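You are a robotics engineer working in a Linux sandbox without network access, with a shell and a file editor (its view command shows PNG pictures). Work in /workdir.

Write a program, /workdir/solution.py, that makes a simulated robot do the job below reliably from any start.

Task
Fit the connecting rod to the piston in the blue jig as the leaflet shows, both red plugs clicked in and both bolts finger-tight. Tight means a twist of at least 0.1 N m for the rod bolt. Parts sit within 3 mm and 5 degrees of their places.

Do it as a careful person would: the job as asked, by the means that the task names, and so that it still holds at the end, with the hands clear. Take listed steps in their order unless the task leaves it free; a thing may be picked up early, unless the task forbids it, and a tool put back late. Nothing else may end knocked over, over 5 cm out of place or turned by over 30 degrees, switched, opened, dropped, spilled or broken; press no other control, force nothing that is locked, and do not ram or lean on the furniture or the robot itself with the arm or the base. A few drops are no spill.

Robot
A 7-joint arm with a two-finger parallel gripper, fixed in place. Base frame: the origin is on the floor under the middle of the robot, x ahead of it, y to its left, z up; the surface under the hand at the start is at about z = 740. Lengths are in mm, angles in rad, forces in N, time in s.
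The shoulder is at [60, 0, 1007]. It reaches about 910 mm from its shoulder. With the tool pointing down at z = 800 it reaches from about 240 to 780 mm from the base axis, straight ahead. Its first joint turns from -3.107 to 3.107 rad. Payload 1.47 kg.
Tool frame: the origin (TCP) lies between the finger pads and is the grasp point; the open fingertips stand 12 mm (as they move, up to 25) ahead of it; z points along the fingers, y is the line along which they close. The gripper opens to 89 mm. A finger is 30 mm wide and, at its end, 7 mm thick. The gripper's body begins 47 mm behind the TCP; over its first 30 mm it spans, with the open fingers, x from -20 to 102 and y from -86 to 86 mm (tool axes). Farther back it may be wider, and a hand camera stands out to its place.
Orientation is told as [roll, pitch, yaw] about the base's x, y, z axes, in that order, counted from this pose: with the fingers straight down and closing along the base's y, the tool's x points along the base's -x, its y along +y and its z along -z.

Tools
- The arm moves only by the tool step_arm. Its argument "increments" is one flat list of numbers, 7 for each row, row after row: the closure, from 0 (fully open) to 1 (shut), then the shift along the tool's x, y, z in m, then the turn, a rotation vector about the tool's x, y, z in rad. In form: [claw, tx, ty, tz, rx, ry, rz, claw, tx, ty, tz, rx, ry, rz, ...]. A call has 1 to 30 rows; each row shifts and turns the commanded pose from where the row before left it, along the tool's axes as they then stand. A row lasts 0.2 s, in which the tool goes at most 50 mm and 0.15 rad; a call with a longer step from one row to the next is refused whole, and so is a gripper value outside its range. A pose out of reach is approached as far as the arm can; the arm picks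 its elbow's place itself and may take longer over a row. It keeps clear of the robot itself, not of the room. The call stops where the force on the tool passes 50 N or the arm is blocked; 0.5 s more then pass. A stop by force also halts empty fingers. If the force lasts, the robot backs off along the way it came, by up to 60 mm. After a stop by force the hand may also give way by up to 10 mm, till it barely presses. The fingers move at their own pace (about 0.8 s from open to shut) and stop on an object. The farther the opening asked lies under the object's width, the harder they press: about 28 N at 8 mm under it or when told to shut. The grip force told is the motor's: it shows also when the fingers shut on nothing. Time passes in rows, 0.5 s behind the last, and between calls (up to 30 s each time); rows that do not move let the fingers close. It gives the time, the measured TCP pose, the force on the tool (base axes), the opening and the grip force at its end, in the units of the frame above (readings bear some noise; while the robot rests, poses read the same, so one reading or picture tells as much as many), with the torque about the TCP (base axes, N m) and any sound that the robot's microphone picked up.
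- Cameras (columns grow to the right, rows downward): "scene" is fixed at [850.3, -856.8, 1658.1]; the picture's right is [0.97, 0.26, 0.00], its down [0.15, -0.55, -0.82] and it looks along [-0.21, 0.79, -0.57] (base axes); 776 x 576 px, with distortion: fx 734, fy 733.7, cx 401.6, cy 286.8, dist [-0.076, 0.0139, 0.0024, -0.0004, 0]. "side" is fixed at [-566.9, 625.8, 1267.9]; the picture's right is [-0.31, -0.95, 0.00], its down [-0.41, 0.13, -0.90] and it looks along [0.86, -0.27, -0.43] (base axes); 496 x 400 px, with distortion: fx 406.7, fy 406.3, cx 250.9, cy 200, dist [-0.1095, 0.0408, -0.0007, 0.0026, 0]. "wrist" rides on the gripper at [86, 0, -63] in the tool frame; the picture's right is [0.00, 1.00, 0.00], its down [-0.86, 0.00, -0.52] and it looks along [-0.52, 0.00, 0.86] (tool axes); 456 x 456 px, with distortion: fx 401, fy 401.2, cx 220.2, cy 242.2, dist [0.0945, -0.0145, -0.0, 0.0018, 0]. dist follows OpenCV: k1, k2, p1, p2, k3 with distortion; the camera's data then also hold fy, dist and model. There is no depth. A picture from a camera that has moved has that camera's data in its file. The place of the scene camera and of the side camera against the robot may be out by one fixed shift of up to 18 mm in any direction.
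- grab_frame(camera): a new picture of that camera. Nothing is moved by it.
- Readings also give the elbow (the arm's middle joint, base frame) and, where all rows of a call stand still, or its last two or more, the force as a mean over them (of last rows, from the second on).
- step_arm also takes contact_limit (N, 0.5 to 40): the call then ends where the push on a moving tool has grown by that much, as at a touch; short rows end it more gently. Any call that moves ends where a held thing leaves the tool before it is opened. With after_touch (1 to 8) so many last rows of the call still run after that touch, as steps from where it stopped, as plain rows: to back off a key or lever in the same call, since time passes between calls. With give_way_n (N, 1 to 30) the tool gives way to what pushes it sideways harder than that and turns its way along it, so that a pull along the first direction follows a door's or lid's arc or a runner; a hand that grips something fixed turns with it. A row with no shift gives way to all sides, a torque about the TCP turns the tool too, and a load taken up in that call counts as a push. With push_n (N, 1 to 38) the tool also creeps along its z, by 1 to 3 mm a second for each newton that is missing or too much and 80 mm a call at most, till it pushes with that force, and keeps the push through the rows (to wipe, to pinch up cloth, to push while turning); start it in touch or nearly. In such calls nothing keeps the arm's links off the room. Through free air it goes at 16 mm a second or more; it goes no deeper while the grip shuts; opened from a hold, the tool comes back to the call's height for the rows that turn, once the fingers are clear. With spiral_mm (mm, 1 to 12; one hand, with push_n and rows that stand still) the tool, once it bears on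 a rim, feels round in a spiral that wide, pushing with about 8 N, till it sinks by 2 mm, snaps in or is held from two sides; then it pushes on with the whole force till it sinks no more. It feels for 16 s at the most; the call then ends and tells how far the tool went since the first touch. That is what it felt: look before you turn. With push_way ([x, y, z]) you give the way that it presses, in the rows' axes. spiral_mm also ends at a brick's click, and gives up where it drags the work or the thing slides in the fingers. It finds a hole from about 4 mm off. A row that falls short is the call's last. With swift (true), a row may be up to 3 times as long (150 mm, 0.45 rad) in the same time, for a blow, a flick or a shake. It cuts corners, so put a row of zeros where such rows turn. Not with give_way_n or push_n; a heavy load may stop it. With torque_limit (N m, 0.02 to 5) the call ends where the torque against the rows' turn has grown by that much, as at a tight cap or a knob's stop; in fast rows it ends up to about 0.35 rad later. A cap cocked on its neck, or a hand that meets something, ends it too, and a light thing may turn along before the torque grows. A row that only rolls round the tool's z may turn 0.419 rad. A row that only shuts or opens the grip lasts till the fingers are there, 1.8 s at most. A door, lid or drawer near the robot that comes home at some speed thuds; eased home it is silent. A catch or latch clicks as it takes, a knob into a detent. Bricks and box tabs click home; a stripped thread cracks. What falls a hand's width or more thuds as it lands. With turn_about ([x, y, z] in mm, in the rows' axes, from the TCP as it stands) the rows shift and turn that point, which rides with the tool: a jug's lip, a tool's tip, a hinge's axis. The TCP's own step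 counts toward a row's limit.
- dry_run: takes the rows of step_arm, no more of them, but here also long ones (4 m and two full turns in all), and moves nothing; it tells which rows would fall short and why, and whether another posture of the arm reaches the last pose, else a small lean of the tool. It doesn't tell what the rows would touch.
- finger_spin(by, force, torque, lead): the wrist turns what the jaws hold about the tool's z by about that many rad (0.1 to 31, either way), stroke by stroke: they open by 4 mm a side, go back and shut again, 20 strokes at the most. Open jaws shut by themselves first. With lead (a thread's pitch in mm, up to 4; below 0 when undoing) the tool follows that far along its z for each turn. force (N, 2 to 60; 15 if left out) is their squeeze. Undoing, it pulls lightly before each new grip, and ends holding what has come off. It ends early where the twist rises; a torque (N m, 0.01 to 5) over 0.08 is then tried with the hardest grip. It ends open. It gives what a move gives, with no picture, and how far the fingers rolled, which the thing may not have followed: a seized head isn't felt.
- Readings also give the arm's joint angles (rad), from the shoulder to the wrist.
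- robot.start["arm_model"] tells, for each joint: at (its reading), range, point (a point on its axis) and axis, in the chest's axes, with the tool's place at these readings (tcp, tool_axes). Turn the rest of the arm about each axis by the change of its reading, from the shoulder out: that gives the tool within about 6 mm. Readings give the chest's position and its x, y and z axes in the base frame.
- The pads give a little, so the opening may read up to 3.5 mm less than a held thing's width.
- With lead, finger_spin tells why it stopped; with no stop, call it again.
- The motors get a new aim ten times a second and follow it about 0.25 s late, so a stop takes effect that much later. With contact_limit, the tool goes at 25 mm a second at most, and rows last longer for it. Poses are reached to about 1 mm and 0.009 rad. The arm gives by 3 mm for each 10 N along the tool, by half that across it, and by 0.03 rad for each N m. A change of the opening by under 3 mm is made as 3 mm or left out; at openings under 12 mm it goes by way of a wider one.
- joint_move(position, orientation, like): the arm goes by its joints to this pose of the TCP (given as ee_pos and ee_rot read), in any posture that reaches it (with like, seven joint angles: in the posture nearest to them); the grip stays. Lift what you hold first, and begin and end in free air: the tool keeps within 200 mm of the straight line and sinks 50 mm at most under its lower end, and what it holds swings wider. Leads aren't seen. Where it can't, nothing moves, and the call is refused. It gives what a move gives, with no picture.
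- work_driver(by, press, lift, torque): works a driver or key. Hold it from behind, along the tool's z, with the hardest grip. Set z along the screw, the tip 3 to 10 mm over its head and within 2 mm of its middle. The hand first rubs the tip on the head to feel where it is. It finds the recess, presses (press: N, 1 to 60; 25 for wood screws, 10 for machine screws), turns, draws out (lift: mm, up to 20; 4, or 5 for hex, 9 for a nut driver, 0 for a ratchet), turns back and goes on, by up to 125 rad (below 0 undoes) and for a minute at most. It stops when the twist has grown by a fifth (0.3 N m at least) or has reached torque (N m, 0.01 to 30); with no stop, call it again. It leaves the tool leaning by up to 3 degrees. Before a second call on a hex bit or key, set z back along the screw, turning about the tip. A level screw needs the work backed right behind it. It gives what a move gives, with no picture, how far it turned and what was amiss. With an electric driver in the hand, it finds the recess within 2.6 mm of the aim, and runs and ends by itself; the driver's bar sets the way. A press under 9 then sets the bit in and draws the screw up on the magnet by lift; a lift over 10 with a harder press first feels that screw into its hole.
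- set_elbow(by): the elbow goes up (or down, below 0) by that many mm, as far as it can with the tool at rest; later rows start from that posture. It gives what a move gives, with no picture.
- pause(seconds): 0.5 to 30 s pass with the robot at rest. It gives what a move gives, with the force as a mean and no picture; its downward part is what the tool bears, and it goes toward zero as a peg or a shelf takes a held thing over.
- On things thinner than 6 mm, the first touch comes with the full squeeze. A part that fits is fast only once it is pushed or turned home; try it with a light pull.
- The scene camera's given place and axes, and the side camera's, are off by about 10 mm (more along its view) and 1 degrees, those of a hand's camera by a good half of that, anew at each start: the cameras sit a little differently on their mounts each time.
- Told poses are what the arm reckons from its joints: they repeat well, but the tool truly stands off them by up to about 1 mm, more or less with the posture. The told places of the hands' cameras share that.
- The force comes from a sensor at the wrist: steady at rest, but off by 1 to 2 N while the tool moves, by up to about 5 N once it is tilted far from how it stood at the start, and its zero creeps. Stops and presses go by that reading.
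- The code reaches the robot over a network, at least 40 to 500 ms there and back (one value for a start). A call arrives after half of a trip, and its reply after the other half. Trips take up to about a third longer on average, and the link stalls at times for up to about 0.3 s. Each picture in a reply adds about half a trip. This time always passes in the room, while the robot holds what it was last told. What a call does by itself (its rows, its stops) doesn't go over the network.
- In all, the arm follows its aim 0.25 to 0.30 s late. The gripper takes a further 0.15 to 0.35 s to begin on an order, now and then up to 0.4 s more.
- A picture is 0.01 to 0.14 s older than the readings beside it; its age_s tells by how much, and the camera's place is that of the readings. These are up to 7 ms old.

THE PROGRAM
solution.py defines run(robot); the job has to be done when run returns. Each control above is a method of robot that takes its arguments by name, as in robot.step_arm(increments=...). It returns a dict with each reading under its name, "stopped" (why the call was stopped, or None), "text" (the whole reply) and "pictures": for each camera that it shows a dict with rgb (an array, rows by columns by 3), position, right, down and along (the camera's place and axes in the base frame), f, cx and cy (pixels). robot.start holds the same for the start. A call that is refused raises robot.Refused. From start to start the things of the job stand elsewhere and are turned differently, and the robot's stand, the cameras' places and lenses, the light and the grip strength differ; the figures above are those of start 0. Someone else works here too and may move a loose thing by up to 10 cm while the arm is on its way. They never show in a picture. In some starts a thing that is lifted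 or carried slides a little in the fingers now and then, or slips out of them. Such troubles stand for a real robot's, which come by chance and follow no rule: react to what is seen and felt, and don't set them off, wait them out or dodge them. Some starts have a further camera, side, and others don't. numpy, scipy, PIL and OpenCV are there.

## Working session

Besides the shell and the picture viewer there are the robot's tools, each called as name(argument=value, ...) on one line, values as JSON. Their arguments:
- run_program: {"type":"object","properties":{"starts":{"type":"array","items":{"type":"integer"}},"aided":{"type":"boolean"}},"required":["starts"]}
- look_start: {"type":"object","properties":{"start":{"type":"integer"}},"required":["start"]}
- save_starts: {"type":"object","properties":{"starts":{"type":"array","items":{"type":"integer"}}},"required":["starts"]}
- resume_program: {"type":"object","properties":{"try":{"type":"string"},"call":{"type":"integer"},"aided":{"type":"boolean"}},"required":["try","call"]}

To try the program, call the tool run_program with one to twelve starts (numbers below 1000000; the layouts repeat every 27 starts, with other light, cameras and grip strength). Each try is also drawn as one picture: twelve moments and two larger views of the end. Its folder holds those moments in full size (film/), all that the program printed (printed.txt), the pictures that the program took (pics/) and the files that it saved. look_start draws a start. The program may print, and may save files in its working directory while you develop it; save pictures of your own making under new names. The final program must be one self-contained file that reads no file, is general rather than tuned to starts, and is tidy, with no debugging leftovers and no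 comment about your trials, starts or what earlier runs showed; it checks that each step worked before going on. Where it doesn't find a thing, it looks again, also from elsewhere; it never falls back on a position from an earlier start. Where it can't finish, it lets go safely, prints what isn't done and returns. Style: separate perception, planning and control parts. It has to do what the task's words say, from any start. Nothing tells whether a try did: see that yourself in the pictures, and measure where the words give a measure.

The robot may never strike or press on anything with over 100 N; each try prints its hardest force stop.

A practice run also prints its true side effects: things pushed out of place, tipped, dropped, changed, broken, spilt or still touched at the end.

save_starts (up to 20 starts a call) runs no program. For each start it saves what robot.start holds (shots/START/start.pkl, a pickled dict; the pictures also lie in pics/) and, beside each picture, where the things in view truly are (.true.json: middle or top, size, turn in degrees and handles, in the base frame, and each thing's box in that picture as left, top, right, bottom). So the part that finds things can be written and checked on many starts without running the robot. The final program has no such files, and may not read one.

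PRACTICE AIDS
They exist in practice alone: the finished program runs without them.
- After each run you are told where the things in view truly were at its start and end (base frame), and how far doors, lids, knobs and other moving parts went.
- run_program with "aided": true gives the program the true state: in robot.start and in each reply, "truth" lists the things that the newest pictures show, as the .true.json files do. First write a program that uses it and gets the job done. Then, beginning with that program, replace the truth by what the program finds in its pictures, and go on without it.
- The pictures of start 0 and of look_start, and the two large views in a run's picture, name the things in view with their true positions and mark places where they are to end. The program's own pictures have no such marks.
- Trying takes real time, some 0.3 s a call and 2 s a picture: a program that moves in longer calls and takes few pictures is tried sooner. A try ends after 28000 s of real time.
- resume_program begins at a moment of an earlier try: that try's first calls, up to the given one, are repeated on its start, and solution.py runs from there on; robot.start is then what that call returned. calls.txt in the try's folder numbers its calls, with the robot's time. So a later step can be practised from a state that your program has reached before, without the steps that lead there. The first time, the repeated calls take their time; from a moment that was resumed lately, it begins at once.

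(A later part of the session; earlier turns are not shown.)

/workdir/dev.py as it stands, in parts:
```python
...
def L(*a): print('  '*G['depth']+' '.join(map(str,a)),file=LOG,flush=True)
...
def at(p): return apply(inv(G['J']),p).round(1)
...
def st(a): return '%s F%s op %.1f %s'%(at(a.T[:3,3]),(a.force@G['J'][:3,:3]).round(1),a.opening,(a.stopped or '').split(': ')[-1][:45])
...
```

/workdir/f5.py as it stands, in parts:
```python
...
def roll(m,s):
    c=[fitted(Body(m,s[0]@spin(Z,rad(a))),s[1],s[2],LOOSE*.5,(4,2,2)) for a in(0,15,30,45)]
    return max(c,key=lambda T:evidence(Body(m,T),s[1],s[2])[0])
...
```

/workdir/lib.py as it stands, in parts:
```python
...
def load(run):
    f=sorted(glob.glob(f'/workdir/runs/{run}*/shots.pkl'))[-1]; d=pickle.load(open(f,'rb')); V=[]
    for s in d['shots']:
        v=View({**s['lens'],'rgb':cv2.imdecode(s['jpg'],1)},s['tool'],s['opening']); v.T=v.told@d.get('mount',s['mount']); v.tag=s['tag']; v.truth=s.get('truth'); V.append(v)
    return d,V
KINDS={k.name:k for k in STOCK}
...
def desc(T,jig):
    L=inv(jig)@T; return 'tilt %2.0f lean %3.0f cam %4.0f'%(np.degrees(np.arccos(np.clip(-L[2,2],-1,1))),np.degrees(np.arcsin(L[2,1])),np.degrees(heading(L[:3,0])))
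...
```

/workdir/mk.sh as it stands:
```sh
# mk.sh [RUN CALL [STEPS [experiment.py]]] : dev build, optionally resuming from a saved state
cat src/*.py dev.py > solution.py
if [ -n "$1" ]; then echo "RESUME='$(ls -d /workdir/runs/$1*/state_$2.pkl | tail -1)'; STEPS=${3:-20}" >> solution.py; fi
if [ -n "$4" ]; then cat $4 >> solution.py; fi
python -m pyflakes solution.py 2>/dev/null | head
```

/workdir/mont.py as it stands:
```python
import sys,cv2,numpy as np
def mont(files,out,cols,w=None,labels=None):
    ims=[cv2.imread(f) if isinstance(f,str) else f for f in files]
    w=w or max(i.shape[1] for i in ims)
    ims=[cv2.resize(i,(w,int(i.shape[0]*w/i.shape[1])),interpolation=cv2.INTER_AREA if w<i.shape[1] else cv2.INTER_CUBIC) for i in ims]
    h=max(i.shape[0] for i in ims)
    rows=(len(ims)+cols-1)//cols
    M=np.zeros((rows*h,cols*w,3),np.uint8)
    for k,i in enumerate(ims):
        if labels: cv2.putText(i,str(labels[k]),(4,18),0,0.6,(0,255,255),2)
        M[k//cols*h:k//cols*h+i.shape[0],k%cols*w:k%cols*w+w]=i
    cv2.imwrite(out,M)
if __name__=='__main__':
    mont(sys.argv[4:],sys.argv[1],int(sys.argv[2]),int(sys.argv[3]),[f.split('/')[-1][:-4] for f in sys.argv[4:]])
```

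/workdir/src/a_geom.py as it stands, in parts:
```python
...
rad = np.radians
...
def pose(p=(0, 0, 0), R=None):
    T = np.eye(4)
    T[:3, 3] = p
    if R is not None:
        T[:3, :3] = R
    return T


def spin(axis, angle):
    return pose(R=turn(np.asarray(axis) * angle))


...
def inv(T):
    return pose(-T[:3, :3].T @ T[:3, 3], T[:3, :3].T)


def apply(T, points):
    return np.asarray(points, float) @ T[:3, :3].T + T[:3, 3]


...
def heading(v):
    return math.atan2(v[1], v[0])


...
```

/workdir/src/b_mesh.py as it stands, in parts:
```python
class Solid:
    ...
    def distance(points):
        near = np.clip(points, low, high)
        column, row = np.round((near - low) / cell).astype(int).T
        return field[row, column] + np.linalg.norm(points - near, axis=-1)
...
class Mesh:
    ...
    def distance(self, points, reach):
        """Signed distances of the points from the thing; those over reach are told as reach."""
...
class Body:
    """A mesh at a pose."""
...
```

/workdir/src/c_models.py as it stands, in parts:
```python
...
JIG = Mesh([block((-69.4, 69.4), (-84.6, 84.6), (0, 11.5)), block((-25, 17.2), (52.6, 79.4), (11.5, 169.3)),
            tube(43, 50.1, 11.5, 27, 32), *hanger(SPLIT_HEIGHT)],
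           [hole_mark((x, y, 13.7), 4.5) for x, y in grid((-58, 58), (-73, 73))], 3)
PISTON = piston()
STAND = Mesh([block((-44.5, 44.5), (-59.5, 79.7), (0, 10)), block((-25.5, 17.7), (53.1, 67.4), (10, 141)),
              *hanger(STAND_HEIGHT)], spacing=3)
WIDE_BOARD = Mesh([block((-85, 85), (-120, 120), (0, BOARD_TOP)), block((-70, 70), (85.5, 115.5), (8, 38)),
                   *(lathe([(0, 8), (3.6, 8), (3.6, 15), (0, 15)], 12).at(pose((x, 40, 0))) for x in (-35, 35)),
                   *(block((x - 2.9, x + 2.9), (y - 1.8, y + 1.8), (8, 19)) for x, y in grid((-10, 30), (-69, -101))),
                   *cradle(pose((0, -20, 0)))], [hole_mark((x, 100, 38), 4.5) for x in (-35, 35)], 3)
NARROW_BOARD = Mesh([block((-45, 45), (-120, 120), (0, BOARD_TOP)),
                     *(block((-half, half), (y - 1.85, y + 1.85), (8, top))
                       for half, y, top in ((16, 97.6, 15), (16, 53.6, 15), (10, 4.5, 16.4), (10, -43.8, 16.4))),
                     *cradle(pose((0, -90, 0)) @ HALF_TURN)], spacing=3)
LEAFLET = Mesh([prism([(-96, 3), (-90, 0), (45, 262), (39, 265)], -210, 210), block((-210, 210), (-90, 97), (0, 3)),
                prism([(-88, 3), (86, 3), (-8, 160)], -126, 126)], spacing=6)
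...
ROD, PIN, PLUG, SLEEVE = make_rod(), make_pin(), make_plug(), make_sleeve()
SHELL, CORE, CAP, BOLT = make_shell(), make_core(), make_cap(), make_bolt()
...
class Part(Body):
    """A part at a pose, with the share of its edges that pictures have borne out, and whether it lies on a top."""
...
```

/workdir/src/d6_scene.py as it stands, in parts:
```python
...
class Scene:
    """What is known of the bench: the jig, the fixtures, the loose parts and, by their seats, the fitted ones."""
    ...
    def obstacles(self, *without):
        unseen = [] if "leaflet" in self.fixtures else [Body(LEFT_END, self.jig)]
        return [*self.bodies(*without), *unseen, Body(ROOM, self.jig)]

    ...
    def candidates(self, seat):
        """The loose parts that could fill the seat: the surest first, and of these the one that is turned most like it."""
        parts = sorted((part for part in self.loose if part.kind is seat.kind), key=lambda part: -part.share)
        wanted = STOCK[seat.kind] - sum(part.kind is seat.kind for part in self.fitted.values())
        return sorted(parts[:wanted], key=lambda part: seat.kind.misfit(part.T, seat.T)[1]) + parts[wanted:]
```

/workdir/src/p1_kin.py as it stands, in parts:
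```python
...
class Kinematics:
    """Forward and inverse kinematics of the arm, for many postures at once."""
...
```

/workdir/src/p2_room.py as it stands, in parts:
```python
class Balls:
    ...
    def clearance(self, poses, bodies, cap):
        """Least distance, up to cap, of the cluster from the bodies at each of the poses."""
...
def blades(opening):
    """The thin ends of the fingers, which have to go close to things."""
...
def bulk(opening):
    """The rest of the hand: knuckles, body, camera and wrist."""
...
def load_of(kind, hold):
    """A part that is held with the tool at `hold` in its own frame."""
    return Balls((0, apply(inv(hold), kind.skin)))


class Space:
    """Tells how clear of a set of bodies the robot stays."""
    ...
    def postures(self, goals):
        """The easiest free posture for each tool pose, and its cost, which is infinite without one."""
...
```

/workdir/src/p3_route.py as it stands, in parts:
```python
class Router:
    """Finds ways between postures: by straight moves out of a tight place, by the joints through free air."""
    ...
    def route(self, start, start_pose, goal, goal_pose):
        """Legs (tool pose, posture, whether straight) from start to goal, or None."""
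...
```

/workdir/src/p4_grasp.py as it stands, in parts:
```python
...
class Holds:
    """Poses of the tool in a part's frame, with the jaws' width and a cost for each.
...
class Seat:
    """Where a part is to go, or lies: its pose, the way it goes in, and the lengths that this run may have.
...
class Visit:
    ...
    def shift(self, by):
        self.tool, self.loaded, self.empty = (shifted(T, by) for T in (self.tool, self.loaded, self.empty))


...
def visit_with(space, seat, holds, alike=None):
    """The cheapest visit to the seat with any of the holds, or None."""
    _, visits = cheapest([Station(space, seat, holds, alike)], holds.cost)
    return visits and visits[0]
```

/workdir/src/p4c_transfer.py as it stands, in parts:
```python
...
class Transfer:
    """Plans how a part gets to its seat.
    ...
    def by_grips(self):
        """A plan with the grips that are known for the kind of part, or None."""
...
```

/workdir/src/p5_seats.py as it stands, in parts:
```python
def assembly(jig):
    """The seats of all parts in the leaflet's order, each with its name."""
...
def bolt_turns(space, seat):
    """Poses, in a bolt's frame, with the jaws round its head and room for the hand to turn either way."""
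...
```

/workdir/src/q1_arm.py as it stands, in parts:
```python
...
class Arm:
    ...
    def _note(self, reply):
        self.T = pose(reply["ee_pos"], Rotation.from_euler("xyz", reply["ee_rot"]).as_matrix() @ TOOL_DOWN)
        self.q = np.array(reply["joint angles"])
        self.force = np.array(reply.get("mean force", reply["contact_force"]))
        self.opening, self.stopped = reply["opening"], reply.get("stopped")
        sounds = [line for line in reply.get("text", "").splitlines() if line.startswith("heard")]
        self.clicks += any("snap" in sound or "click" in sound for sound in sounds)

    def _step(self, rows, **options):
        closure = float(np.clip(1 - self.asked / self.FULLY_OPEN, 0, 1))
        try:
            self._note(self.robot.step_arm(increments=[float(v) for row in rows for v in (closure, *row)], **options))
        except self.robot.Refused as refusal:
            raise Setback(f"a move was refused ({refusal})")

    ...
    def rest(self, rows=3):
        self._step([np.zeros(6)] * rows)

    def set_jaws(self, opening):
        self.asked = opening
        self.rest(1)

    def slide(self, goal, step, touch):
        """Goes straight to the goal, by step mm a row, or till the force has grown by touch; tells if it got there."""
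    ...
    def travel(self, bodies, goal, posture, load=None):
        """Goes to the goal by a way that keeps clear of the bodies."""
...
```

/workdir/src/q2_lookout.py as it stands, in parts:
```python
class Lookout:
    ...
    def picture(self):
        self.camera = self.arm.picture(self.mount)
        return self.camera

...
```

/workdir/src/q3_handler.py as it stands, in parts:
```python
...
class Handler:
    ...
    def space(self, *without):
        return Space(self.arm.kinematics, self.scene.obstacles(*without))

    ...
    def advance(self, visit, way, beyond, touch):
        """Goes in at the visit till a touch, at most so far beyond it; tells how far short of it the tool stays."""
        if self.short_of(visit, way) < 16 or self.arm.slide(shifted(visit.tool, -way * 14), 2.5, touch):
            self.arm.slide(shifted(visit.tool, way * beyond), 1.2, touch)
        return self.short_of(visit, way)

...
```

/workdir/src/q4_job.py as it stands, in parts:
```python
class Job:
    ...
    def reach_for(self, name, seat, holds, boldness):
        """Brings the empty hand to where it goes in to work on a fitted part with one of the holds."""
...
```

```bash
cd /workdir && cat > roll.py <<'E'
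# roll.py RUN.. : true tilts of shells/core on the assembly through a try
import sys,glob,pickle,numpy as np
for a in sys.argv[1:]:
  for f in sorted(glob.glob(f'/workdir/runs/{a}*/shots.pkl')):
    d=pickle.load(open(f,'rb')); J=d['jig']; last=None; print('#',f.split('/')[-2])
    for s in d['shots']:
        o=[]
        for t in s['truth'] or []:
            p=(np.array(t['centre'])-J[:3,3])@J[:3,:3]
            if t['name'] in('bearing shell','yellow transit core','rod bearing cap') and abs(p[0])<10 and abs(p[1])<10 and 170<p[2]<216: o.append((round(p[2]),t['name'].split()[-1],t['tilt'],p[:2].round().astype(int).tolist()))
        k=[(x[1],x[2]) for x in sorted(o)]
        if o and k!=last: print(' c%d %s'%(s['call'],s['tag'].split()[1]),*['%s%d %s%s'%(x[1],x[0],x[2],x[3]) for x in sorted(o)]); last=k
E
python roll.py 034_start5 034_start8 035 033_start2 033_start4 | cut -c1-150
```

```text
# 034_start5
 c381 check shell182 0[0, -1]
 c413 check shell182 0[0, -1] core194 2[1, -1]
 c448 check shell182 1[0, -1] core194 3[1, -1] shell208 179[1, -1]
 c481 check shell182 0[0, -1] core194 3[0, -1] shell208 180[1, -1] cap212 0[0, 0]
 c617 check shell182 1[0, -1] core194 6[0, -1] shell208 179[1, -1] cap212 0[0, 0]
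 c636 check shell182 3[0, -1] core194 7[0, -1] shell208 177[1, 0] cap212 0[0, 0]
 c747 check shell182 4[1, -2] core194 5[1, -1] shell208 176[1, 0] cap212 0[-1, 1]
# 034_start8
 c488 check shell183 0[2, 1]
 c518 check shell183 0[1, 1] core195 2[0, 1]
 c552 check shell183 0[1, 2] core195 6[0, 2] shell209 180[1, 2]
 c612 check shell183 0[1, 2] core195 6[0, 2] shell209 180[1, 2] cap213 0[2, 2]
 c677 check shell183 1[1, 2] core195 6[0, 2] shell209 179[1, 1] cap213 0[2, 1]
 c698 check shell183 0[1, 1] core195 9[1, 2] shell209 180[2, 1] cap213 0[2, 1]
 c717 check shell183 1[1, 1] core195 9[1, 1] shell209 179[1, 1] cap213 0[1, 1]
 c735 check shell183 3[1, 0] core195 8[0, 1] shell209 177[1, 2] cap213 0[1, 1]
 c753 check shell183 6[1, 0] core195 5[0, 1] shell209 174[1, 3] cap213 0[1, 1]
 c771 check shell183 7[1, 0] core195 4[0, 1] shell208 173[1, 3] cap213 0[1, 1]
 c790 check shell183 8[1, -1] core195 3[0, 1] shell208 172[1, 3] cap213 0[1, 1]
# 035_start8
 c700 reach_for shell183 1[1, 2] core195 6[0, 2] shell209 179[1, 1] cap213 0[2, 1]
 c712 check shell183 1[1, 1] core195 7[0, 1] shell209 179[1, 1] cap213 0[1, 2]
 c736 check shell183 1[1, 2] core195 11[1, 2] shell209 179[1, 1] cap213 0[2, 1]
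 c770 check shell183 2[1, 2] core195 11[1, 1] shell209 178[1, 1] cap213 0[2, 1]
 c788 check shell183 4[1, 2] core195 16[1, 1] shell209 176[1, 0] cap213 0[1, 2]
# 033_start2
 c416 locate shell183 0[1, 0] core195 1[0, 0]
 c474 check shell183 0[1, 0] core195 2[0, 0] shell209 180[0, 1]
 c509 check shell183 0[1, 0] core195 2[0, 0] shell209 180[0, 0] cap213 0[1, 0]
 c550 check shell183 1[1, 0] core195 2[0, 0] shell209 179[-1, 0] cap213 0[1, 0]
 c612 check shell183 1[1, 0] core195 4[1, 0] shell209 179[0, 0] cap213 0[1, -1]
 c766 check shell183 1[1, 0] core195 10[1, 0] shell209 179[0, 0] cap213 0[0, 0]
# 033_start4
 c481 check shell183 5[1, 2]
 c496 check shell183 3[1, 1]
 c557 check shell183 2[1, 1] core195 8[1, 1]
 c591 check shell183 3[2, 1] core195 11[2, 1] shell209 177[3, 0]
 c625 check shell183 1[2, 1] core195 10[2, 1] shell209 179[3, 0] cap213 0[0, 1]
 c718 check shell183 1[2, 1] core195 12[2, 1] shell209 179[3, 0] cap213 0[0, 1]
 c736 check shell183 3[3, 1] core195 14[2, 1] shell209 177[3, 0] cap213 0[1, 0]
 c876 check shell183 2[2, 1] core195 15[2, 0] shell209 178[3, 0] cap213 0[0, 0]
 c894 check shell183 4[3, 2] core195 17[2, 1] shell209 176[3, 0] cap213 0[0, 2]
```

```bash
cd /workdir
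cat > x1.py <<'E'
def tilts(job,tag):
    job.lookout.picture()
    o=sorted((round(t['centre'][2]-740),t['tilt'],at(np.array(t['centre'])).round()[:2].tolist()) for t in G['truth'] if t['name'] in('bearing shell','yellow transit core','rod bolt') and t['centre'][2]>900)
    L('>>>',tag,o,'clock %.0f real %.0f'%(G['clock'],time.time()-T00))
def experiment(job):
    arm,h=job.arm,job.handler; name='rear bolt'; seat=job.to_do[name]
    visit=job.reach_for(name,Seat(BOLT,seat.T,-Z,[35],[(0,0,0)]),bolt_turns(h.space(),seat),0)
    h.advance(visit,-Z,0,5); arm.set_jaws(0); arm.shift(Z*12,1,5); arm.rest(2); L('lifted',st(arm)); arm.set_jaws(24); arm.slide(visit.tool,2,5)
    tilts(job,'start'); home=visit.tool; q0=arm.q[6]; L('q7',q0)
    def roll(a,rate,**k):
        n=math.ceil(abs(a)/rate); arm._step([[0,0,0,0,0,a/n]]*n,**k)
    def own(sign,rate,**k):
        arm.set_jaws(24); roll(-sign*2.1-(arm.q[6]-0)*S7,0.41)
        for i in range(5):
            if i: roll(-sign*4.2,0.41)
            arm.set_jaws(11); a=st(arm); roll(sign*4.2,rate,**k); L('  stroke',a,'|',st(arm),arm.q.round(2)); arm.set_jaws(24)
        roll(-sign*2.1+q0*S7,0.41); arm.aim=arm.T; arm.slide(home,2,8)
    a=arm.q[6]; roll(.2,.2); S7=np.sign(arm.q[6]-a); roll(-.2,.2); L('S7',S7)
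    for rep in range(2):
        for sign in(1,-1): own(sign,0.3); tilts(job,'own %d'%sign)
    for rep in range(2):
        arm._note(arm.robot.finger_spin(by=20,force=4,lead=0.05,torque=0.15)); L('spin',G['rolled'],st(arm)); arm.aim,arm.asked=arm.T,arm.opening; arm.set_jaws(24); arm.slide(home,2,8); tilts(job,'spin4')
        own(-1,0.2,give_way_n=2); tilts(job,'own give -1')
    job.to_do={}
E
sh mk.sh 034_start8 695 2 x1.py
```

```text
(no output)
```

resume_program(try="034_start8", call=683, aided=true)

```text
start 8: the program ran to its end; ended at 2038 s after 189 calls; force stops 0; side effects: none; picture: runs/036_start8/film.png
truly, at the start (base frame, mm): connecting rod middle [656.0, -143.0, 831.0], turned -75.0 degrees; rod bearing cap middle [747.0, -390.0, 757.0], turned 6.0 degrees; bare piston middle [636.0, 10.0, 790.0], turned -90.0 degrees; gudgeon pin middle [523.0, -27.0, 754.0], turned 93.0 degrees; bearing shell middle [537.0, -138.0, 753.0], turned 59.0 degrees; bearing shell middle [686.0, -391.0, 753.0], turned -105.0 degrees; yellow transit core middle [592.0, -420.0, 768.0], turned 26.0 degrees; dowel sleeve middle [568.0, 224.0, 756.0], turned -66.0 degrees; dowel sleeve middle [761.0, -44.0, 748.0], turned 99.0 degrees; red pin plug middle [624.0, 220.0, 767.0], turned 83.0 degrees; red pin plug middle [529.0, -276.0, 767.0], turned 83.0 degrees; rod bolt middle [503.0, 273.0, 747.0], turned 130.0 degrees; rod bolt middle [501.0, 216.0, 747.0], turned 175.0 degrees; orange rod stand middle [666.0, -140.0, 816.0], turned -75.0 degrees
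truly, at the end (base frame, mm): connecting rod middle [636.0, 11.0, 859.0], turned -90.0 degrees; rod bearing cap middle [636.0, 11.0, 953.0], turned -91.0 degrees; bare piston middle [636.0, 10.0, 790.0], turned -90.0 degrees; bearing shell middle [637.0, 11.0, 948.0], turned -90.0 degrees; yellow transit core middle [636.0, 12.0, 935.0], turned 90.0 degrees; red pin plug middle [636.0, 47.0, 801.0], turned -179.0 degrees; red pin plug middle [636.0, -27.0, 801.0], turned 0.0 degrees; rod bolt middle [673.0, 10.0, 952.0], turned 32.0 degrees; rod bolt middle [501.0, 216.0, 747.0], turned 175.0 degrees; orange rod stand middle [665.0, -140.0, 816.0], turned -75.0 degrees
left []
```

```bash
cd /workdir; cut -c1-220 runs/036_start8/log.txt
```

```text
jig seen [ 0.  -0.   0.2]
advanced short -0.3 [  0.1  36.6 252.6] F[-0.1  0.3  0.2] op 26.0  [c702 p0]
touch 5 [  0.2  36.4 254.8] F[-0.2  0.4 -0.2] op 13.3 the force on the tool changed by as much as w to go 10.1 [c704 p0]
lifted [  0.2  36.4 254.8] F[-0.1  0.2 -0.1] op 13.3 
>>> start [(195, 6, [-0.0, 1.0]), (209, 179, [0.0, 0.0]), (212, 0, [2.0, 38.0])] clock 1480 real 21
q7 0.023
S7 1.0
  stroke [  0.1  36.2 253.2] F[-0.2  0.3 -0.1] op 13.3  | [  0.1  36.1 252.5] F[ 0.1 -0.2 -0.2] op 12.8  [ 0.23  0.51 -0.3   1.3   0.15  1.35  2.01]
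  stroke [  0.2  36.3 253.2] F[-0.2  0.  -0.1] op 13.3  | [ -0.2  36.4 252.5] F[-1.1  2.4 -0.1] op 13.3  [ 0.23  0.51 -0.3   1.3   0.15  1.35  2.01]
  stroke [ -0.1  36.2 252.7] F[-0.2  0.  -0.2] op 13.3  | [  0.1  36.5 252.2] F[-0.3 -0.1 -1.9] op 13.3  [ 0.23  0.52 -0.3   1.29  0.16  1.36  2.  ]
  stroke [  0.   36.7 253.3] F[-0.3 -0.1 -0.1] op 12.8  | [ -0.4  36.7 252.7] F[-0.7  0.4 -0.1] op 12.8  [ 0.24  0.51 -0.31  1.3   0.16  1.36  2.01]
  stroke [ -0.4  36.4 252.7] F[-0.3  0.3 -0. ] op 13.3  | [  0.3  36.4 252.2] F[-0.5  0.  -2. ] op 12.8  [ 0.23  0.51 -0.31  1.3   0.16  1.35  2.  ]
>>> own 1 [(195, 6, [-0.0, 1.0]), (208, 0, [1.0, 36.0]), (209, 179, [0.0, 0.0])] clock 1539 real 137
  stroke [ -0.3  37.  252.8] F[-0.5  0.1 -0.1] op 12.8  | [  0.3  36.8 253.5] F[ 0.   0.4 -0.2] op 12.8  [-0.22  0.52  0.33  1.29 -0.16  1.36 -2.01]
  stroke [  0.3  36.6 253. ] F[-0.3  0.2 -0.1] op 13.3  | [ -0.3  36.8 253.6] F[-1.7 -2.1  0.1] op 13.3  [-0.21  0.52  0.33  1.29 -0.16  1.37 -2.01]
  stroke [  0.2  37.1 253.2] F[-0.6  0.2 -0. ] op 13.3  | [ -0.3  36.8 253.8] F[-0.8 -2.1  2.4] op 13.3  [-0.22  0.52  0.33  1.29 -0.16  1.36 -2.02]
  stroke [ -0.2  37.1 253.6] F[-0.4  0.2  0.5] op 13.3  | [  0.2  36.9 254.2] F[-0.2  0.9  2.2] op 13.3  [-0.21  0.52  0.33  1.29 -0.16  1.36 -2.01]
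  stroke [  0.3  36.9 252.8] F[-0.5  0.  -0.1] op 13.3  | [ -0.2  36.9 253.4] F[-0.5  0.2 -0.3] op 13.3  [-0.21  0.52  0.33  1.29 -0.16  1.36 -2.  ]
>>> own -1 [(195, 6, [-0.0, 2.0]), (209, 180, [0.0, 0.0]), (212, 0, [2.0, 38.0])] clock 1591 real 256
  stroke [ -0.5  36.8 253.3] F[-0.4  0.3 -0. ] op 12.8  | [  0.3  35.9 252.4] F[ 0.8 -2.3  0.2] op 12.8  [ 0.24  0.51 -0.32  1.31  0.16  1.35  2.01]
  stroke [  0.   36.4 252.3] F[-0.3 -0.  -0.1] op 12.8  | [ -0.4  36.6 251.5] F[-0.7  0.2 -2. ] op 12.8  [ 0.24  0.52 -0.31  1.3   0.16  1.36  2.  ]
  stroke [ -0.2  36.9 252.8] F[-0.3 -0.  -0.3] op 12.8  | [ -0.4  36.8 252.1] F[-0.4  0.5 -0.1] op 12.8  [ 0.24  0.51 -0.31  1.3   0.16  1.35  2.  ]
  stroke [ -0.3  36.7 253. ] F[-0.5  0.2 -0.1] op 12.8  | [ -0.5  37.  252.3] F[-0.9 -0.1 -0.3] op 12.8  [ 0.24  0.52 -0.31  1.29  0.16  1.36  2.  ]
  stroke [ -0.1  36.6 252.7] F[-0.5  0.3 -0.2] op 13.3  | [ -0.3  36.8 252.1] F[-0.5  0.4 -2.3] op 12.8  [ 0.24  0.51 -0.31  1.3   0.16  1.35  2.  ]
>>> own 1 [(195, 7, [-0.0, 1.0]), (208, 0, [1.0, 38.0]), (209, 180, [0.0, 0.0])] clock 1648 real 378
  stroke [ -0.3  36.9 252.3] F[-0.4  0.1 -0.3] op 13.3  | [  0.   36.8 253.1] F[-0.5 -0.   2.1] op 12.8  [-0.22  0.52  0.33  1.3  -0.16  1.36 -2.01]
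  stroke [ -0.1  36.9 252.5] F[-0.5  0.2 -0.3] op 13.3  | [  0.   36.9 253. ] F[-0.3  0.2  2.1] op 12.8  [-0.22  0.52  0.33  1.29 -0.16  1.36 -2.01]
  stroke [  0.2  36.8 251.9] F[-0.6  0.2 -0.1] op 13.3  | [ -0.3  36.4 252.6] F[-0.4 -0.4 -0. ] op 12.8  [-0.22  0.51  0.33  1.3  -0.16  1.36 -2.01]
  stroke [  0.4  36.6 253. ] F[-0.7 -0.1  0.5] op 13.3  | [ -0.3  36.4 253.8] F[-0.5  0.8  2.2] op 13.3  [-0.22  0.52  0.33  1.29 -0.16  1.36 -2.  ]
  stroke [ -0.1  36.5 252.4] F[-0.5  0.2 -0.2] op 13.3  | [ -0.5  36.6 253. ] F[-0.7 -1.3  2.4] op 12.8  [-0.22  0.52  0.33  1.29 -0.16  1.37 -2.01]
>>> own -1 [(195, 7, [-0.0, 1.0]), (209, 180, [0.0, 0.0]), (212, 0, [0.0, 38.0])] clock 1702 real 516
spin 18.5 [ -0.8  36.1 250.7] F[-0.4  0.1 -1. ] op 20.1 
>>> spin4 [(195, 6, [-0.0, 1.0]), (209, 0, [1.0, 36.0]), (209, 178, [0.0, 0.0])] clock 1805 real 799
  stroke [ -0.5  36.3 249.6] F[-0.4  0.7 -0.1] op 14.8  | [ -0.1  36.1 251.1] F[ 0.1 -0.4 -0.1] op 13.3  [-0.22  0.51  0.33  1.31 -0.16  1.34 -2.01]
  stroke [ -0.7  36.1 249.4] F[0.  0.9 0.4] op 12.8  | [ -0.4  36.1 250.4] F[-0.3  0.  -0.2] op 12.8  [-0.21  0.5   0.33  1.32 -0.17  1.34 -2.  ]
  stroke [ -0.7  36.1 249.5] F[-0.2  0.6  0.1] op 13.3  | [ -0.5  36.  250.5] F[-0.2 -0.2 -0.3] op 12.8  [-0.21  0.5   0.33  1.32 -0.16  1.34 -2.  ]
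  stroke [ -0.9  36.5 250.3] F[-0.2  0.5  1.2] op 13.3  | [ -0.2  36.1 251.2] F[-0.1 -0.1  2.3] op 13.3  [-0.21  0.5   0.32  1.32 -0.17  1.34 -2.  ]
  stroke [ -0.5  36.1 251.3] F[-0.6  0.1  1.9] op 12.8  | [ -0.6  35.6 251.5] F[-0.5  0.3  0.1] op 12.8  [-0.21  0.5   0.32  1.32 -0.16  1.34 -2.  ]
>>> own give -1 [(195, 6, [-0.0, 1.0]), (209, 177, [0.0, 0.0]), (212, 0, [0.0, 36.0])] clock 1869 real 1054
spin 18.5 [ -0.5  36.7 251. ] F[-0.3  0.1 -0.9] op 20.1 
>>> spin4 [(195, 5, [1.0, 1.0]), (209, 0, [1.0, 36.0]), (209, 175, [0.0, 2.0])] clock 1972 real 1250
  stroke [ -0.4  36.6 250.7] F[-0.5  0.1  0.1] op 14.8  | [ -0.1  36.5 251.3] F[-0.2  0.2 -0. ] op 13.3  [-0.22  0.5   0.33  1.32 -0.16  1.33 -2.02]
  stroke [  0.1  36.5 251.2] F[-0.6  0.1 -0.1] op 12.8  | [ -0.4  36.3 251.8] F[-0.4  0.2  0.5] op 13.3  [-0.22  0.5   0.33  1.32 -0.16  1.34 -2.01]
  stroke [ -0.1  36.4 251.3] F[-0.4  0.4 -0.3] op 12.8  | [ -0.3  36.2 252. ] F[-0.3  0.4  0.1] op 13.3  [-0.22  0.5   0.33  1.32 -0.16  1.33 -2.02]
  stroke [ -0.7  36.7 251.4] F[-0.5  0.1 -0.3] op 13.3  | [  0.   36.7 252.2] F[-0.3  0.4  2.2] op 12.8  [-0.22  0.5   0.33  1.32 -0.16  1.34 -2.02]
  stroke [ -0.1  36.3 251.6] F[-0.5  0.2 -0.3] op 13.3  | [  0.   36.1 251.7] F[-0.6  0.   0.3] op 12.8  [-0.22  0.5   0.33  1.33 -0.16  1.33 -2.01]
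>>> own give -1 [(195, 4, [-0.0, 1.0]), (208, 174, [0.0, 2.0]), (212, 0, [2.0, 38.0])] clock 2031 real 1426
FINAL lower shell [ 1  2 25]/174; core [ 0  1 -1]/4; upper shell [ 1  2 -1]/174;
end [c883 p9] clock 2038 real 1430 cpu 3
```

```bash
cd /workdir
grep -n "fixtures" runs/034_start11/log.txt | cut -c1-200; awk '/== right plug/{f=1} f' runs/034_start11/log.txt | cut -c1-250 | head -24; sed -n 175,192p runs/034_start11/calls.txt | tr '\n' ';'; grep -n "route JJLLL" -B3 -A2 runs/034_start5/log.txt | cut -c1-220 | head; grep fixtures runs/034_start5/log.txt | tail -1
```

```text
3:fixtures stand [152. -48.] wide board [-189.  -24.] narrow board [267. -24.] leaflet [-564.   28.] 4s
5:fixtures stand [152. -48.] wide board [-189.  -24.] narrow board [267. -24.] leaflet [-564.   28.] 4s
== right plug 0.0 [c219 p49] clock 440 real 1858 cpu 296
  confirm True plug [ 272.6 -113.5   27.1] z[-1.   -0.06  0.  ] 0.46 by 0.3 mm 0.4 deg [c229 p51]
  plan ('[ 293.6 -112.3   49. ] tilt 0 lean 0 cam 3', 'w 15.5 op 28', '') 1s
  picked op 15.7 refit 0.3 mm 0.2 deg [c238 p53]
  touch 12 [102.4 -62.7  76.4] F[-0.5  0.6 -0.3] op 15.7 the force on the tool changed by as much as w to go 44.0 [c241 p53]
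  !!! the arm was stopped on its way (stopped in row 30: the force on the tool changed by as much as was asked; the commanded pose now lies on the row's line, as far along as the tool got) [c241 p53]
recover [102.4 -62.7  76.4] F[-0.5  0.6 -0.3] op 15.7 the force on the tool changed by as much as w [c241 p53]
touch 4 [ 294.  -112.    49.1] F[ 0.1 -0.1  0.5] op 15.7 the force on the tool changed by as much as w to go 5.1 [c247 p53]
advanced short 0.1 [ 294.  -112.    49.1] F[ 0.1 -0.1  0.5] op 15.7 the force on the tool changed by as much as w [c247 p53]
left [ 293.4 -112.3   94.5] F[-0.2 -0.1 -0.3] op 28.3  [c249 p53]
== right plug 0.5 [c249 p53] clock 514 real 1920 cpu 300
  confirm True plug [ 276.  -112.9   27.3] z[-1.   -0.06 -0.  ] 0.47 by 2.7 mm 0.3 deg [c255 p55]
  plan ('[ 296.9 -111.6   46.3] tilt 0 lean 0 cam 4', 'w 15.5 op 28', '') 1s
  picked op 15.7 refit 0.3 mm 0.3 deg [c263 p57]
  touch 12 [101.8 -55.4  74.7] F[-0.7  0.  -0.4] op 15.7 the force on the tool changed by as much as w to go 39.3 [c266 p57]
  !!! the arm was stopped on its way (stopped in row 30: the force on the tool changed by as much as was asked; the commanded pose now lies on the row's line, as far along as the tool got) [c266 p57]
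recover [101.8 -55.4  74.7] F[-0.7  0.  -0.4] op 15.7 the force on the tool changed by as much as w [c266 p57]
touch 4 [ 297.4 -111.2   46.6] F[-0.2 -0.2  0.7] op 15.7 the force on the tool changed by as much as w to go 5.4 [c272 p57]
advanced short 0.3 [ 297.4 -111.2   46.6] F[-0.2 -0.2  0.7] op 15.7 the force on the tool changed by as much as w [c272 p57]
left [ 297.  -111.7   91.7] F[-0.1 -0.1  0. ] op 28.3  [c274 p57]
== right plug 1.0 [c274 p57] clock 566 real 1968 cpu 302
  confirm True plug [ 279.  -112.3   27.1] z[-1.   -0.07 -0.  ] 0.47 by 2.7 mm 0.4 deg [c280 p59]
  plan ('[ 299.9 -110.9   46.2] tilt 0 lean 0 cam 4', 'w 15.5 op 28', '') 1s
  picked op 15.7 refit 0.1 mm 0.1 deg [c288 p61]
175 345.0 s step_arm;176 345.1 s grab_frame;177 347.1 s joint_move;178 348.1 s step_arm;179 348.2 s grab_frame;180 350.9 s joint_move;181 353.5 s joint_move;182 354.5 s step_arm;183 354.6 s grab_frame;184 361.6 s joint_move;185 363.3 s joint_move;186 364.4 s step_arm;187 364.4 s grab_frame;188 366.9 s joint_move;189 367.9 s step_arm;190 368.0 s grab_frame;191 386.6 s step_arm;192 387.8 s joint_move;138-  confirm True bolt [81.9 17.7  8.3] lying 0.42 by 0.2 mm 0.1 deg [c495 p101]
139-  plan None 1s
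140-  ROUGH ('[90.8  6.1 31.4] tilt 2 lean -2 cam 4', 'w 52.0 op 56', 'STAGE [ 438.7 -109.3    8.3]') 46s
141:  route JJLLL 2s
142-  touch 12 [98.1  4.2 92.9] F[-0.2  1.6 -0.1] op 55.6 the force on the tool changed by as much as w to go 7.5 [c502 p101]
143-  !!! the arm was stopped on its way (stopped in row 17: the force on the tool changed by as much as was asked; the commanded pose now lies on the row's line, as far along as the tool got) [c502 p101]
fixtures stand [155.   8.] wide board [-214.  -22.] narrow board [272. -28.] leaflet [-585.  -24.] 4s
```

```bash
cd /workdir && cat >> lib.py <<'E'
MESHES={'jig':JIG,'piston':PISTON,'stand':STAND,'wide':WIDE_BOARD,'narrow':NARROW_BOARD,'leaflet':LEAFLET}
def restore(run,call):
    S=pickle.load(open(sorted(glob.glob(f'/workdir/runs/{run}*/state_{call}.pkl'))[-1],'rb'))['state']; s=Scene(S['jig']); s.white=S['white']
    s.fixtures={k:Body(MESHES[k.split()[0]],T) for k,T in S['fixtures'].items()}; s.loose=[Part(KINDS[p[0]],*p[1:]) for p in S['loose']]; s.fitted={k:Part(KINDS[p[0]],*p[1:]) for k,p in S['fitted'].items()}
    return Kinematics(S['start']),s
def nearest_piece(bodies,T,op,J):
    o=[]
    for nm,b in zip(('blades','links','body','camera','wrist'),[blades(op),*bulk(op)]):
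        P=apply(T,b.centres); D=np.array([x.mesh.distance(apply(inv(x.T),P),80)-b.radii for x in bodies]); i,j=np.unravel_index(D.argmin(),D.shape)
        o.append('%s %.1f ball %s r%d at %s'%(nm,D.min(),b.centres[j].round(),b.radii[j],apply(inv(J),P[j]).round()))
    return '\n'.join(o)
E
cat > t31.py <<'E'
exec(open('/workdir/lib.py').read())
K,s=restore('034_start11',219); J=s.jig; seat=assembly(J)['right plug']; part=s.candidates(seat)[0]
print('stand',apply(inv(J),s.fixtures['stand'].T[:3,3]),np.degrees(heading((inv(J)@s.fixtures['stand'].T)[:3,0])))
sp=Space(K,s.obstacles(part)); t=Transfer(sp,J,part,seat,0); v,g=t.by_grips()
w=visit_with(sp,seat,Holds(v.hold,v.width)); print(desc(w.tool,J),apply(inv(J),w.tool[:3,3]),apply(inv(J),w.loaded[:3,3]))
legs=Router(sp,16.0,load_of(PLUG,v.hold)).route(v.loaded_q,v.loaded,w.loaded_q,w.loaded)
for T,q,st in legs: print(st,apply(inv(J),T[:3,3]),desc(T,J))
T=pose(apply(J,np.array([102.4,-62.7,76.4])),w.tool[:3,:3]); print(nearest_piece([s.fixtures['stand']],T,16.0,J)); print((inv(J)@T)[:3,:3])
E
OMP_NUM_THREADS=1 python t31.py
```

```text
stand [152.43 -47.62   0.25] 1.0489887737846042
tilt 75 lean -75 cam   -0 [ 60.5  -21.24  66.49] [ 91.5  -21.24  66.49]
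False [ 138.52 -191.34  101.89] tilt 75 lean -75 cam   -0
True [ 91.5  -21.24  66.49] tilt 75 lean -75 cam   -0
blades 21.8 ball [ 10. -14. -18.] r6 at [113. -76.  95.]
links 14.8 ball [  0. -46. -41.] r10 at [102. -90. 131.]
body 5.9 ball [  9. -38. -59.] r13 at [ 111. -110.  128.]
camera 31.4 ball [ 90. -10. -82.] r20 at [ 192. -139.  107.]
wrist 25.0 ball [   0.    0. -245.] r55 at [ 102. -299.  140.]
[[ 1.   -0.    0.  ]
 [-0.   -0.26  0.97]
 [-0.   -0.97 -0.26]]
```

```bash
cd /workdir && cat > tr.py <<'E'
# tr.py RUN NAME : changes of a thing's true pose (jig frame) through a try
import sys,glob,pickle,numpy as np
for f in sorted(glob.glob(f'/workdir/runs/{sys.argv[1]}*/shots.pkl')):
    d=pickle.load(open(f,'rb')); J=d['jig']; seen=set(); print('#',f.split('/')[-2],'jig yaw %.1f'%np.degrees(np.arctan2(J[1,0],J[0,0])))
    for s in d['shots']:
        for t in s['truth'] or []:
            if sys.argv[2] in t['name']:
                k=(tuple(t['centre']),t['yaw'],t['tilt'])
                if k not in seen: seen.add(k); print(' c%d p%s'%(s['call'],s['tag']),((np.array(t['centre'])-J[:3,3])@J[:3,:3]).round(1),t['yaw'],t['tilt'],t['size'])
E
python tr.py 034_start11 stand | head -12; python tr.py 034_start5 stand; sed -n 150,156p runs/034_start5/log.txt | cut -c1-200
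```

```text
# 034_start11 jig yaw -45.0
 c4 p0 survey run [151.9 -38.   75.7] -44.0 0 [90.0, 140.0, 153.0]
 c252 p54 locate fetch [151.2 -31.6  75.7] -45.0 0 [90.0, 140.0, 153.0]
 c277 p58 locate fetch [151.2 -24.5  75.7] -46.0 0 [90.0, 140.0, 153.0]
 c305 p62 locate fetch [150.5  -5.4  75.7] -49.0 0 [90.0, 140.0, 153.0]
 c413 p83 locate fetch [151.2  -6.2  75.7] -49.0 0 [90.0, 140.0, 153.0]
 c484 p96 locate fetch [176.7  -3.3  75.7] -64.0 0 [90.0, 140.0, 153.0]
 c487 p97 locate fetch [176.7  -4.8  75.7] -64.0 0 [90.0, 140.0, 153.0]
 c513 p102 locate fetch [176.   -9.7  75.7] -64.0 0 [90.0, 140.0, 153.0]
 c526 p104 locate fetch [175.3  -9.   75.7] -63.0 0 [90.0, 140.0, 153.0]
 c529 p105 locate fetch [173.9 -10.4  75.7] -63.0 0 [90.0, 140.0, 153.0]
 c538 p106 locate fetch [172.5 -11.8  75.7] -63.0 0 [90.0, 140.0, 153.0]
# 034_start5 jig yaw -89.9
 c3 p0 survey run [154.3  16.9  75.4] -87.0 0 [90.0, 140.0, 153.0]
 c527 p104 locate fetch [154.3  18.9  75.4] -87.0 0 [90.0, 140.0, 153.0]
 c543 p106 pick fetch [155.3  18.9  75.4] -87.0 0 [90.0, 140.0, 153.0]
  !!! the arm was stopped on its way (stopped in row 3: the force on the tool changed by as much as was asked; the commanded pose now lies on the row's line, as far along as the tool got) [c521 p103]
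== rear bolt 1.0 [c521 p103] clock 1082 real 2619 cpu 440
  confirm True bolt [81.9 17.7  8.2] lying 0.42 by 0.3 mm 0.2 deg [c531 p105]
  plan None 1s
  ROUGH ('[90.8  6.3 31.2] tilt 2 lean -2 cam 4', 'w 52.0 op 56', 'STAGE [ 432.7 -107.     8.3]') 47s
  route LJLLL 3s
  picked op 11.9 refit 0.9 mm 0.0 deg [c548 p107]
```

```bash
cd /workdir && ls runs/034_start11/film runs/034_start5/film; grep -n "clock" runs/034_start11/log.txt | cut -c1-80 | head -12; python -c "
import cv2;print(cv2.imread('runs/034_start11/film/05_'+[f for f in __import__('os').listdir('runs/034_start11/film') if f[:2]=='05'][0][3:]).shape)"
```

```text
runs/034_start11/film:
00_0s.png
01_35s.png
02_69s.png
03_106s.png
04_176s.png
05_281s.png
06_387s.png
07_545s.png
08_750s.png
09_878s.png
10_1029s.png
11_1200s.png

runs/034_start5/film:
00_0s.png
01_33s.png
02_83s.png
03_160s.png
04_232s.png
05_380s.png
06_521s.png
07_824s.png
08_988s.png
09_1191s.png
10_1492s.png
11_1754s.png
7:== rod 0.0 [c97 p24] clock 143 real 1483 cpu 213
17:== pin 0.0 [c131 p31] clock 243 real 1582 cpu 215
43:== right plug 0.0 [c219 p49] clock 440 real 1858 cpu 296
53:== right plug 0.5 [c249 p53] clock 514 real 1920 cpu 300
63:== right plug 1.0 [c274 p57] clock 566 real 1968 cpu 302
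73:== right plug 1.5 [c302 p61] clock 622 real 2031 cpu 305
90:== left plug 0.0 [c362 p74] clock 732 real 2154 cpu 329
102:== rear sleeve 0.0 [c393 p79] clock 790 real 2213 cpu 332
107:== rear sleeve 0.5 [c405 p81] clock 828 real 2250 cpu 344
112:== rear sleeve 1.0 [c417 p83] clock 859 real 2282 cpu 356
125:== front sleeve 0.0 [c455 p91] clock 937 real 2358 cpu 373
130:== front sleeve 0.5 [c466 p93] clock 968 real 2395 cpu 386
(400, 640, 3)
```

```bash
cd /workdir && export OMP_NUM_THREADS=1 && python pics.py 034_start11 25 26 50 51 -zstand -o
```

```text
(no output)
```

View /workdir/v/a.png

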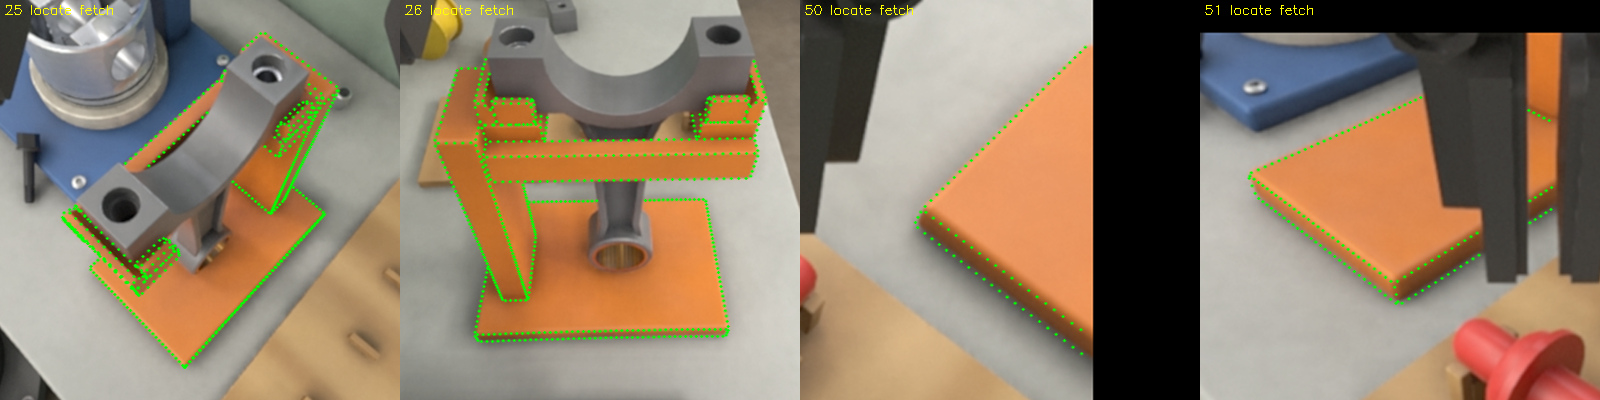

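```bash
cd /workdir && ls runs/034_start8/state_* | head -30 | sed 's/.*state_//' | sort -n | head -3; cat > x2.py <<'E'
def experiment(job):
    arm,h,s=job.arm,job.handler,job.scene; J=s.jig; out=[]
    def tool(x,y,z,cam): return J@pose((x,y,z),spin(Z,rad(cam))[:3,:3]@np.diag([1.,-1,-1]))
    def goto(T):
        q,c=h.space().postures(T[None]); arm.travel(s.obstacles(),T,q[0])
    def model(): return ' '.join('%.1f'%b.clearance(arm.T[None],[s.jig_body,s.piston],40)[0] for b in [blades(round(arm.opening,0)),*bulk(round(arm.opening,0))])
    arm.set_jaws(16)
    goto(tool(-90,-60,190,0))
    for x0,cs in ((90,(-15,15,20,25,30,36,44)),(56,(-15,10,20,26,32,40,55)),(120,(-15,)),(128,(-15,))):
        for c in cs:
            arm.slide(tool(-x0,-51.8-c,181-40,0),6,5); 
            ok=arm.slide(tool(-x0,-51.8-c,181-125,0),2,3); p=at(arm.T[:3,3])
            L('>>A x %.0f..%.0f y>%.1f: %s z %.1f  model'%(-p[0]-18,-p[0]+18,-51.8-p[1],'free' if ok else 'touch',p[2]-181.1),model()); out.append((not ok,arm.T,arm.opening))
            arm.slide(tool(-x0,-51.8-c,181-40,0),6,20)
    arm.slide(tool(-90,-110,200,0),6,5)
    goto(tool(0,-120,200,-90))
    for op,xs in ((16,(0,-45,-62)),(60,(-62,))):
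        arm.set_jaws(op)
        for x in xs:
            for z in (20,32,44,56,70,85,105):
                arm.slide(tool(x,-51.8-62,181-z,-90),6,5)
                ok=arm.slide(tool(x,-51.8-5,181-z,-90),2,3); p=at(arm.T[:3,3])
                L('>>B op %d y %.0f..%.0f z>%.0f: %s x %.1f  model'%(op,-p[0]-18,-p[0]+18,p[2]-181.1,'free' if ok else 'touch',-51.8-p[1]),model()); out.append((not ok,arm.T,arm.opening))
                arm.slide(tool(x,-51.8-62,181-z,-90),6,20)
            arm.slide(tool(x,-51.8-62,181-20,-90),6,5)
    pickle.dump((J,out),open('probe.pkl','wb')); job.to_do={}
E
c=$(ls runs/034_start8/state_* | sed 's/.*state_//;s/.pkl//' | sort -n | head -1); sh mk.sh 034_start8 $c 1 x2.py; python tr.py 034_start8 "" | awk '$2=="p0"||$2=="p1"||$2=="p2"' | cut -c1-100 | head -20
```

```text
93.pkl
112.pkl
155.pkl
 c3 p0 survey run [155.2  20.6  91.7] -75.0 0 [24.0, 91.0, 154.0]
 c3 p0 survey run [402.7 111.5  19.2] 6.0 0 [24.0, 91.0, 34.0]
 c3 p0 survey run [ 2.4  0.8 49.8] -90.0 0 [86.0, 86.0, 76.0]
 c3 p0 survey run [  39.5 -112.2   13.9] 93.0 35 [64.0, 27.0, 27.0]
 c3 p0 survey run [150.5 -98.3  13.5] 59.0 0 [24.0, 53.0, 26.0]
 c3 p0 survey run [403.7  50.5  15.1] -105.0 180 [24.0, 53.0, 26.0]
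 c3 p0 survey run [432.5 -43.6  30.1] 26.0 0 [32.0, 56.0, 56.0]
 c3 p0 survey run [-211.5  -67.    14.5] -66.0 0 [12.0, 11.0, 16.0]
 c3 p0 survey run [ 56.7 125.8   8.3] 99.0 0 [12.0, 11.0, 16.0]
 c3 p0 survey run [-207.5  -11.    25.6] 83.0 90 [32.0, 32.0, 46.0]
 c3 p0 survey run [ 288.4 -106.5   28.3] 83.0 90 [32.0, 32.0, 46.0]
 c3 p0 survey run [-260.5 -132.     5.2] 130.0 83 [17.0, 17.0, 49.0]
 c3 p0 survey run [-203.5 -134.     5.5] 175.0 83 [17.0, 17.0, 49.0]
 c3 p0 survey run [152.3  30.6  76.7] -75.0 0 [90.0, 140.0, 153.0]
 c3 p0 survey run [291.6 -16.4  14.4] -90.0 0 [90.0, 240.0, 26.0]
 c3 p0 survey run [-210.4    9.    17.6] -90.0 0 [170.0, 240.0, 38.0]
```

resume_program(try="034_start8", call=93)

```text
start 8: the program crashed; ended at 373 s after 66 calls; force stops 0; side effects: none; picture: runs/037_start8/film.png
truly, at the start (base frame, mm): connecting rod middle [656.0, -143.0, 831.0], turned -75.0 degrees; rod bearing cap middle [747.0, -390.0, 757.0], turned 6.0 degrees; bare piston middle [636.0, 10.0, 790.0], turned -90.0 degrees; gudgeon pin middle [523.0, -27.0, 754.0], turned 93.0 degrees; bearing shell middle [537.0, -138.0, 753.0], turned 59.0 degrees; bearing shell middle [686.0, -391.0, 753.0], turned -105.0 degrees; yellow transit core middle [592.0, -420.0, 768.0], turned 26.0 degrees; dowel sleeve middle [568.0, 224.0, 756.0], turned -66.0 degrees; dowel sleeve middle [761.0, -44.0, 748.0], turned 99.0 degrees; red pin plug middle [624.0, 220.0, 767.0], turned 83.0 degrees; red pin plug middle [529.0, -276.0, 767.0], turned 83.0 degrees; rod bolt middle [503.0, 273.0, 747.0], turned 130.0 degrees; rod bolt middle [501.0, 216.0, 747.0], turned 175.0 degrees; orange rod stand middle [666.0, -140.0, 816.0], turned -75.0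 degrees
truly, at the end (base frame, mm): connecting rod middle [656.0, -143.0, 831.0], turned -75.0 degrees; rod bearing cap middle [747.0, -390.0, 757.0], turned 6.0 degrees; bare piston middle [636.0, 10.0, 790.0], turned -90.0 degrees; gudgeon pin middle [523.0, -27.0, 754.0], turned 93.0 degrees; bearing shell middle [537.0, -138.0, 753.0], turned 59.0 degrees; bearing shell middle [686.0, -391.0, 753.0], turned -105.0 degrees; yellow transit core middle [592.0, -420.0, 768.0], turned 26.0 degrees; dowel sleeve middle [568.0, 224.0, 756.0], turned -66.0 degrees; red pin plug middle [624.0, 220.0, 767.0], turned 83.0 degrees; red pin plug middle [529.0, -276.0, 767.0], turned 83.0 degrees; rod bolt middle [503.0, 273.0, 747.0], turned 130.0 degrees; rod bolt middle [501.0, 216.0, 747.0], turned 175.0 degrees; wide parts board middle [644.0, 223.0, 759.0], turned -90.0 degrees; orange rod stand middle [666.0, -140.0, 816.0], turned -75.0 degrees; narrow parts board middle [619.0, -279.0, 753.0], turned -90.0 degrees
Traceback (most recent call last):
  File "solution.py", line 2726, in run
    job=Job(arm,lo); job.to_do={k:v for k,v in job.to_do.items() if k in S['to_do'][:STEPS]}; globals().get('experiment',lambda j:0)(job); job.work(); job.withdraw(); print('left',list(job.to_do))
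                                                                                              ~~~~~~~~~~~~~~~~~~~~~~~~~~~~~~~~~~~~~~^^^^^
  File "solution.py", line 2748, in experiment
    goto(tool(0,-120,200,-90))
    ~~~~^^^^^^^^^^^^^^^^^^^^^^
  File "solution.py", line 2737, in goto
    q,c=h.space().postures(T[None]); arm.travel(s.obstacles(),T,q[0])
                                     ~~~~~~~~~~^^^^^^^^^^^^^^^^^^^^^^
  File "solution.py", line 2146, in travel
    raise Setback("there is no free way for the arm")
<run_path>.Setback: there is no free way for the arm
```

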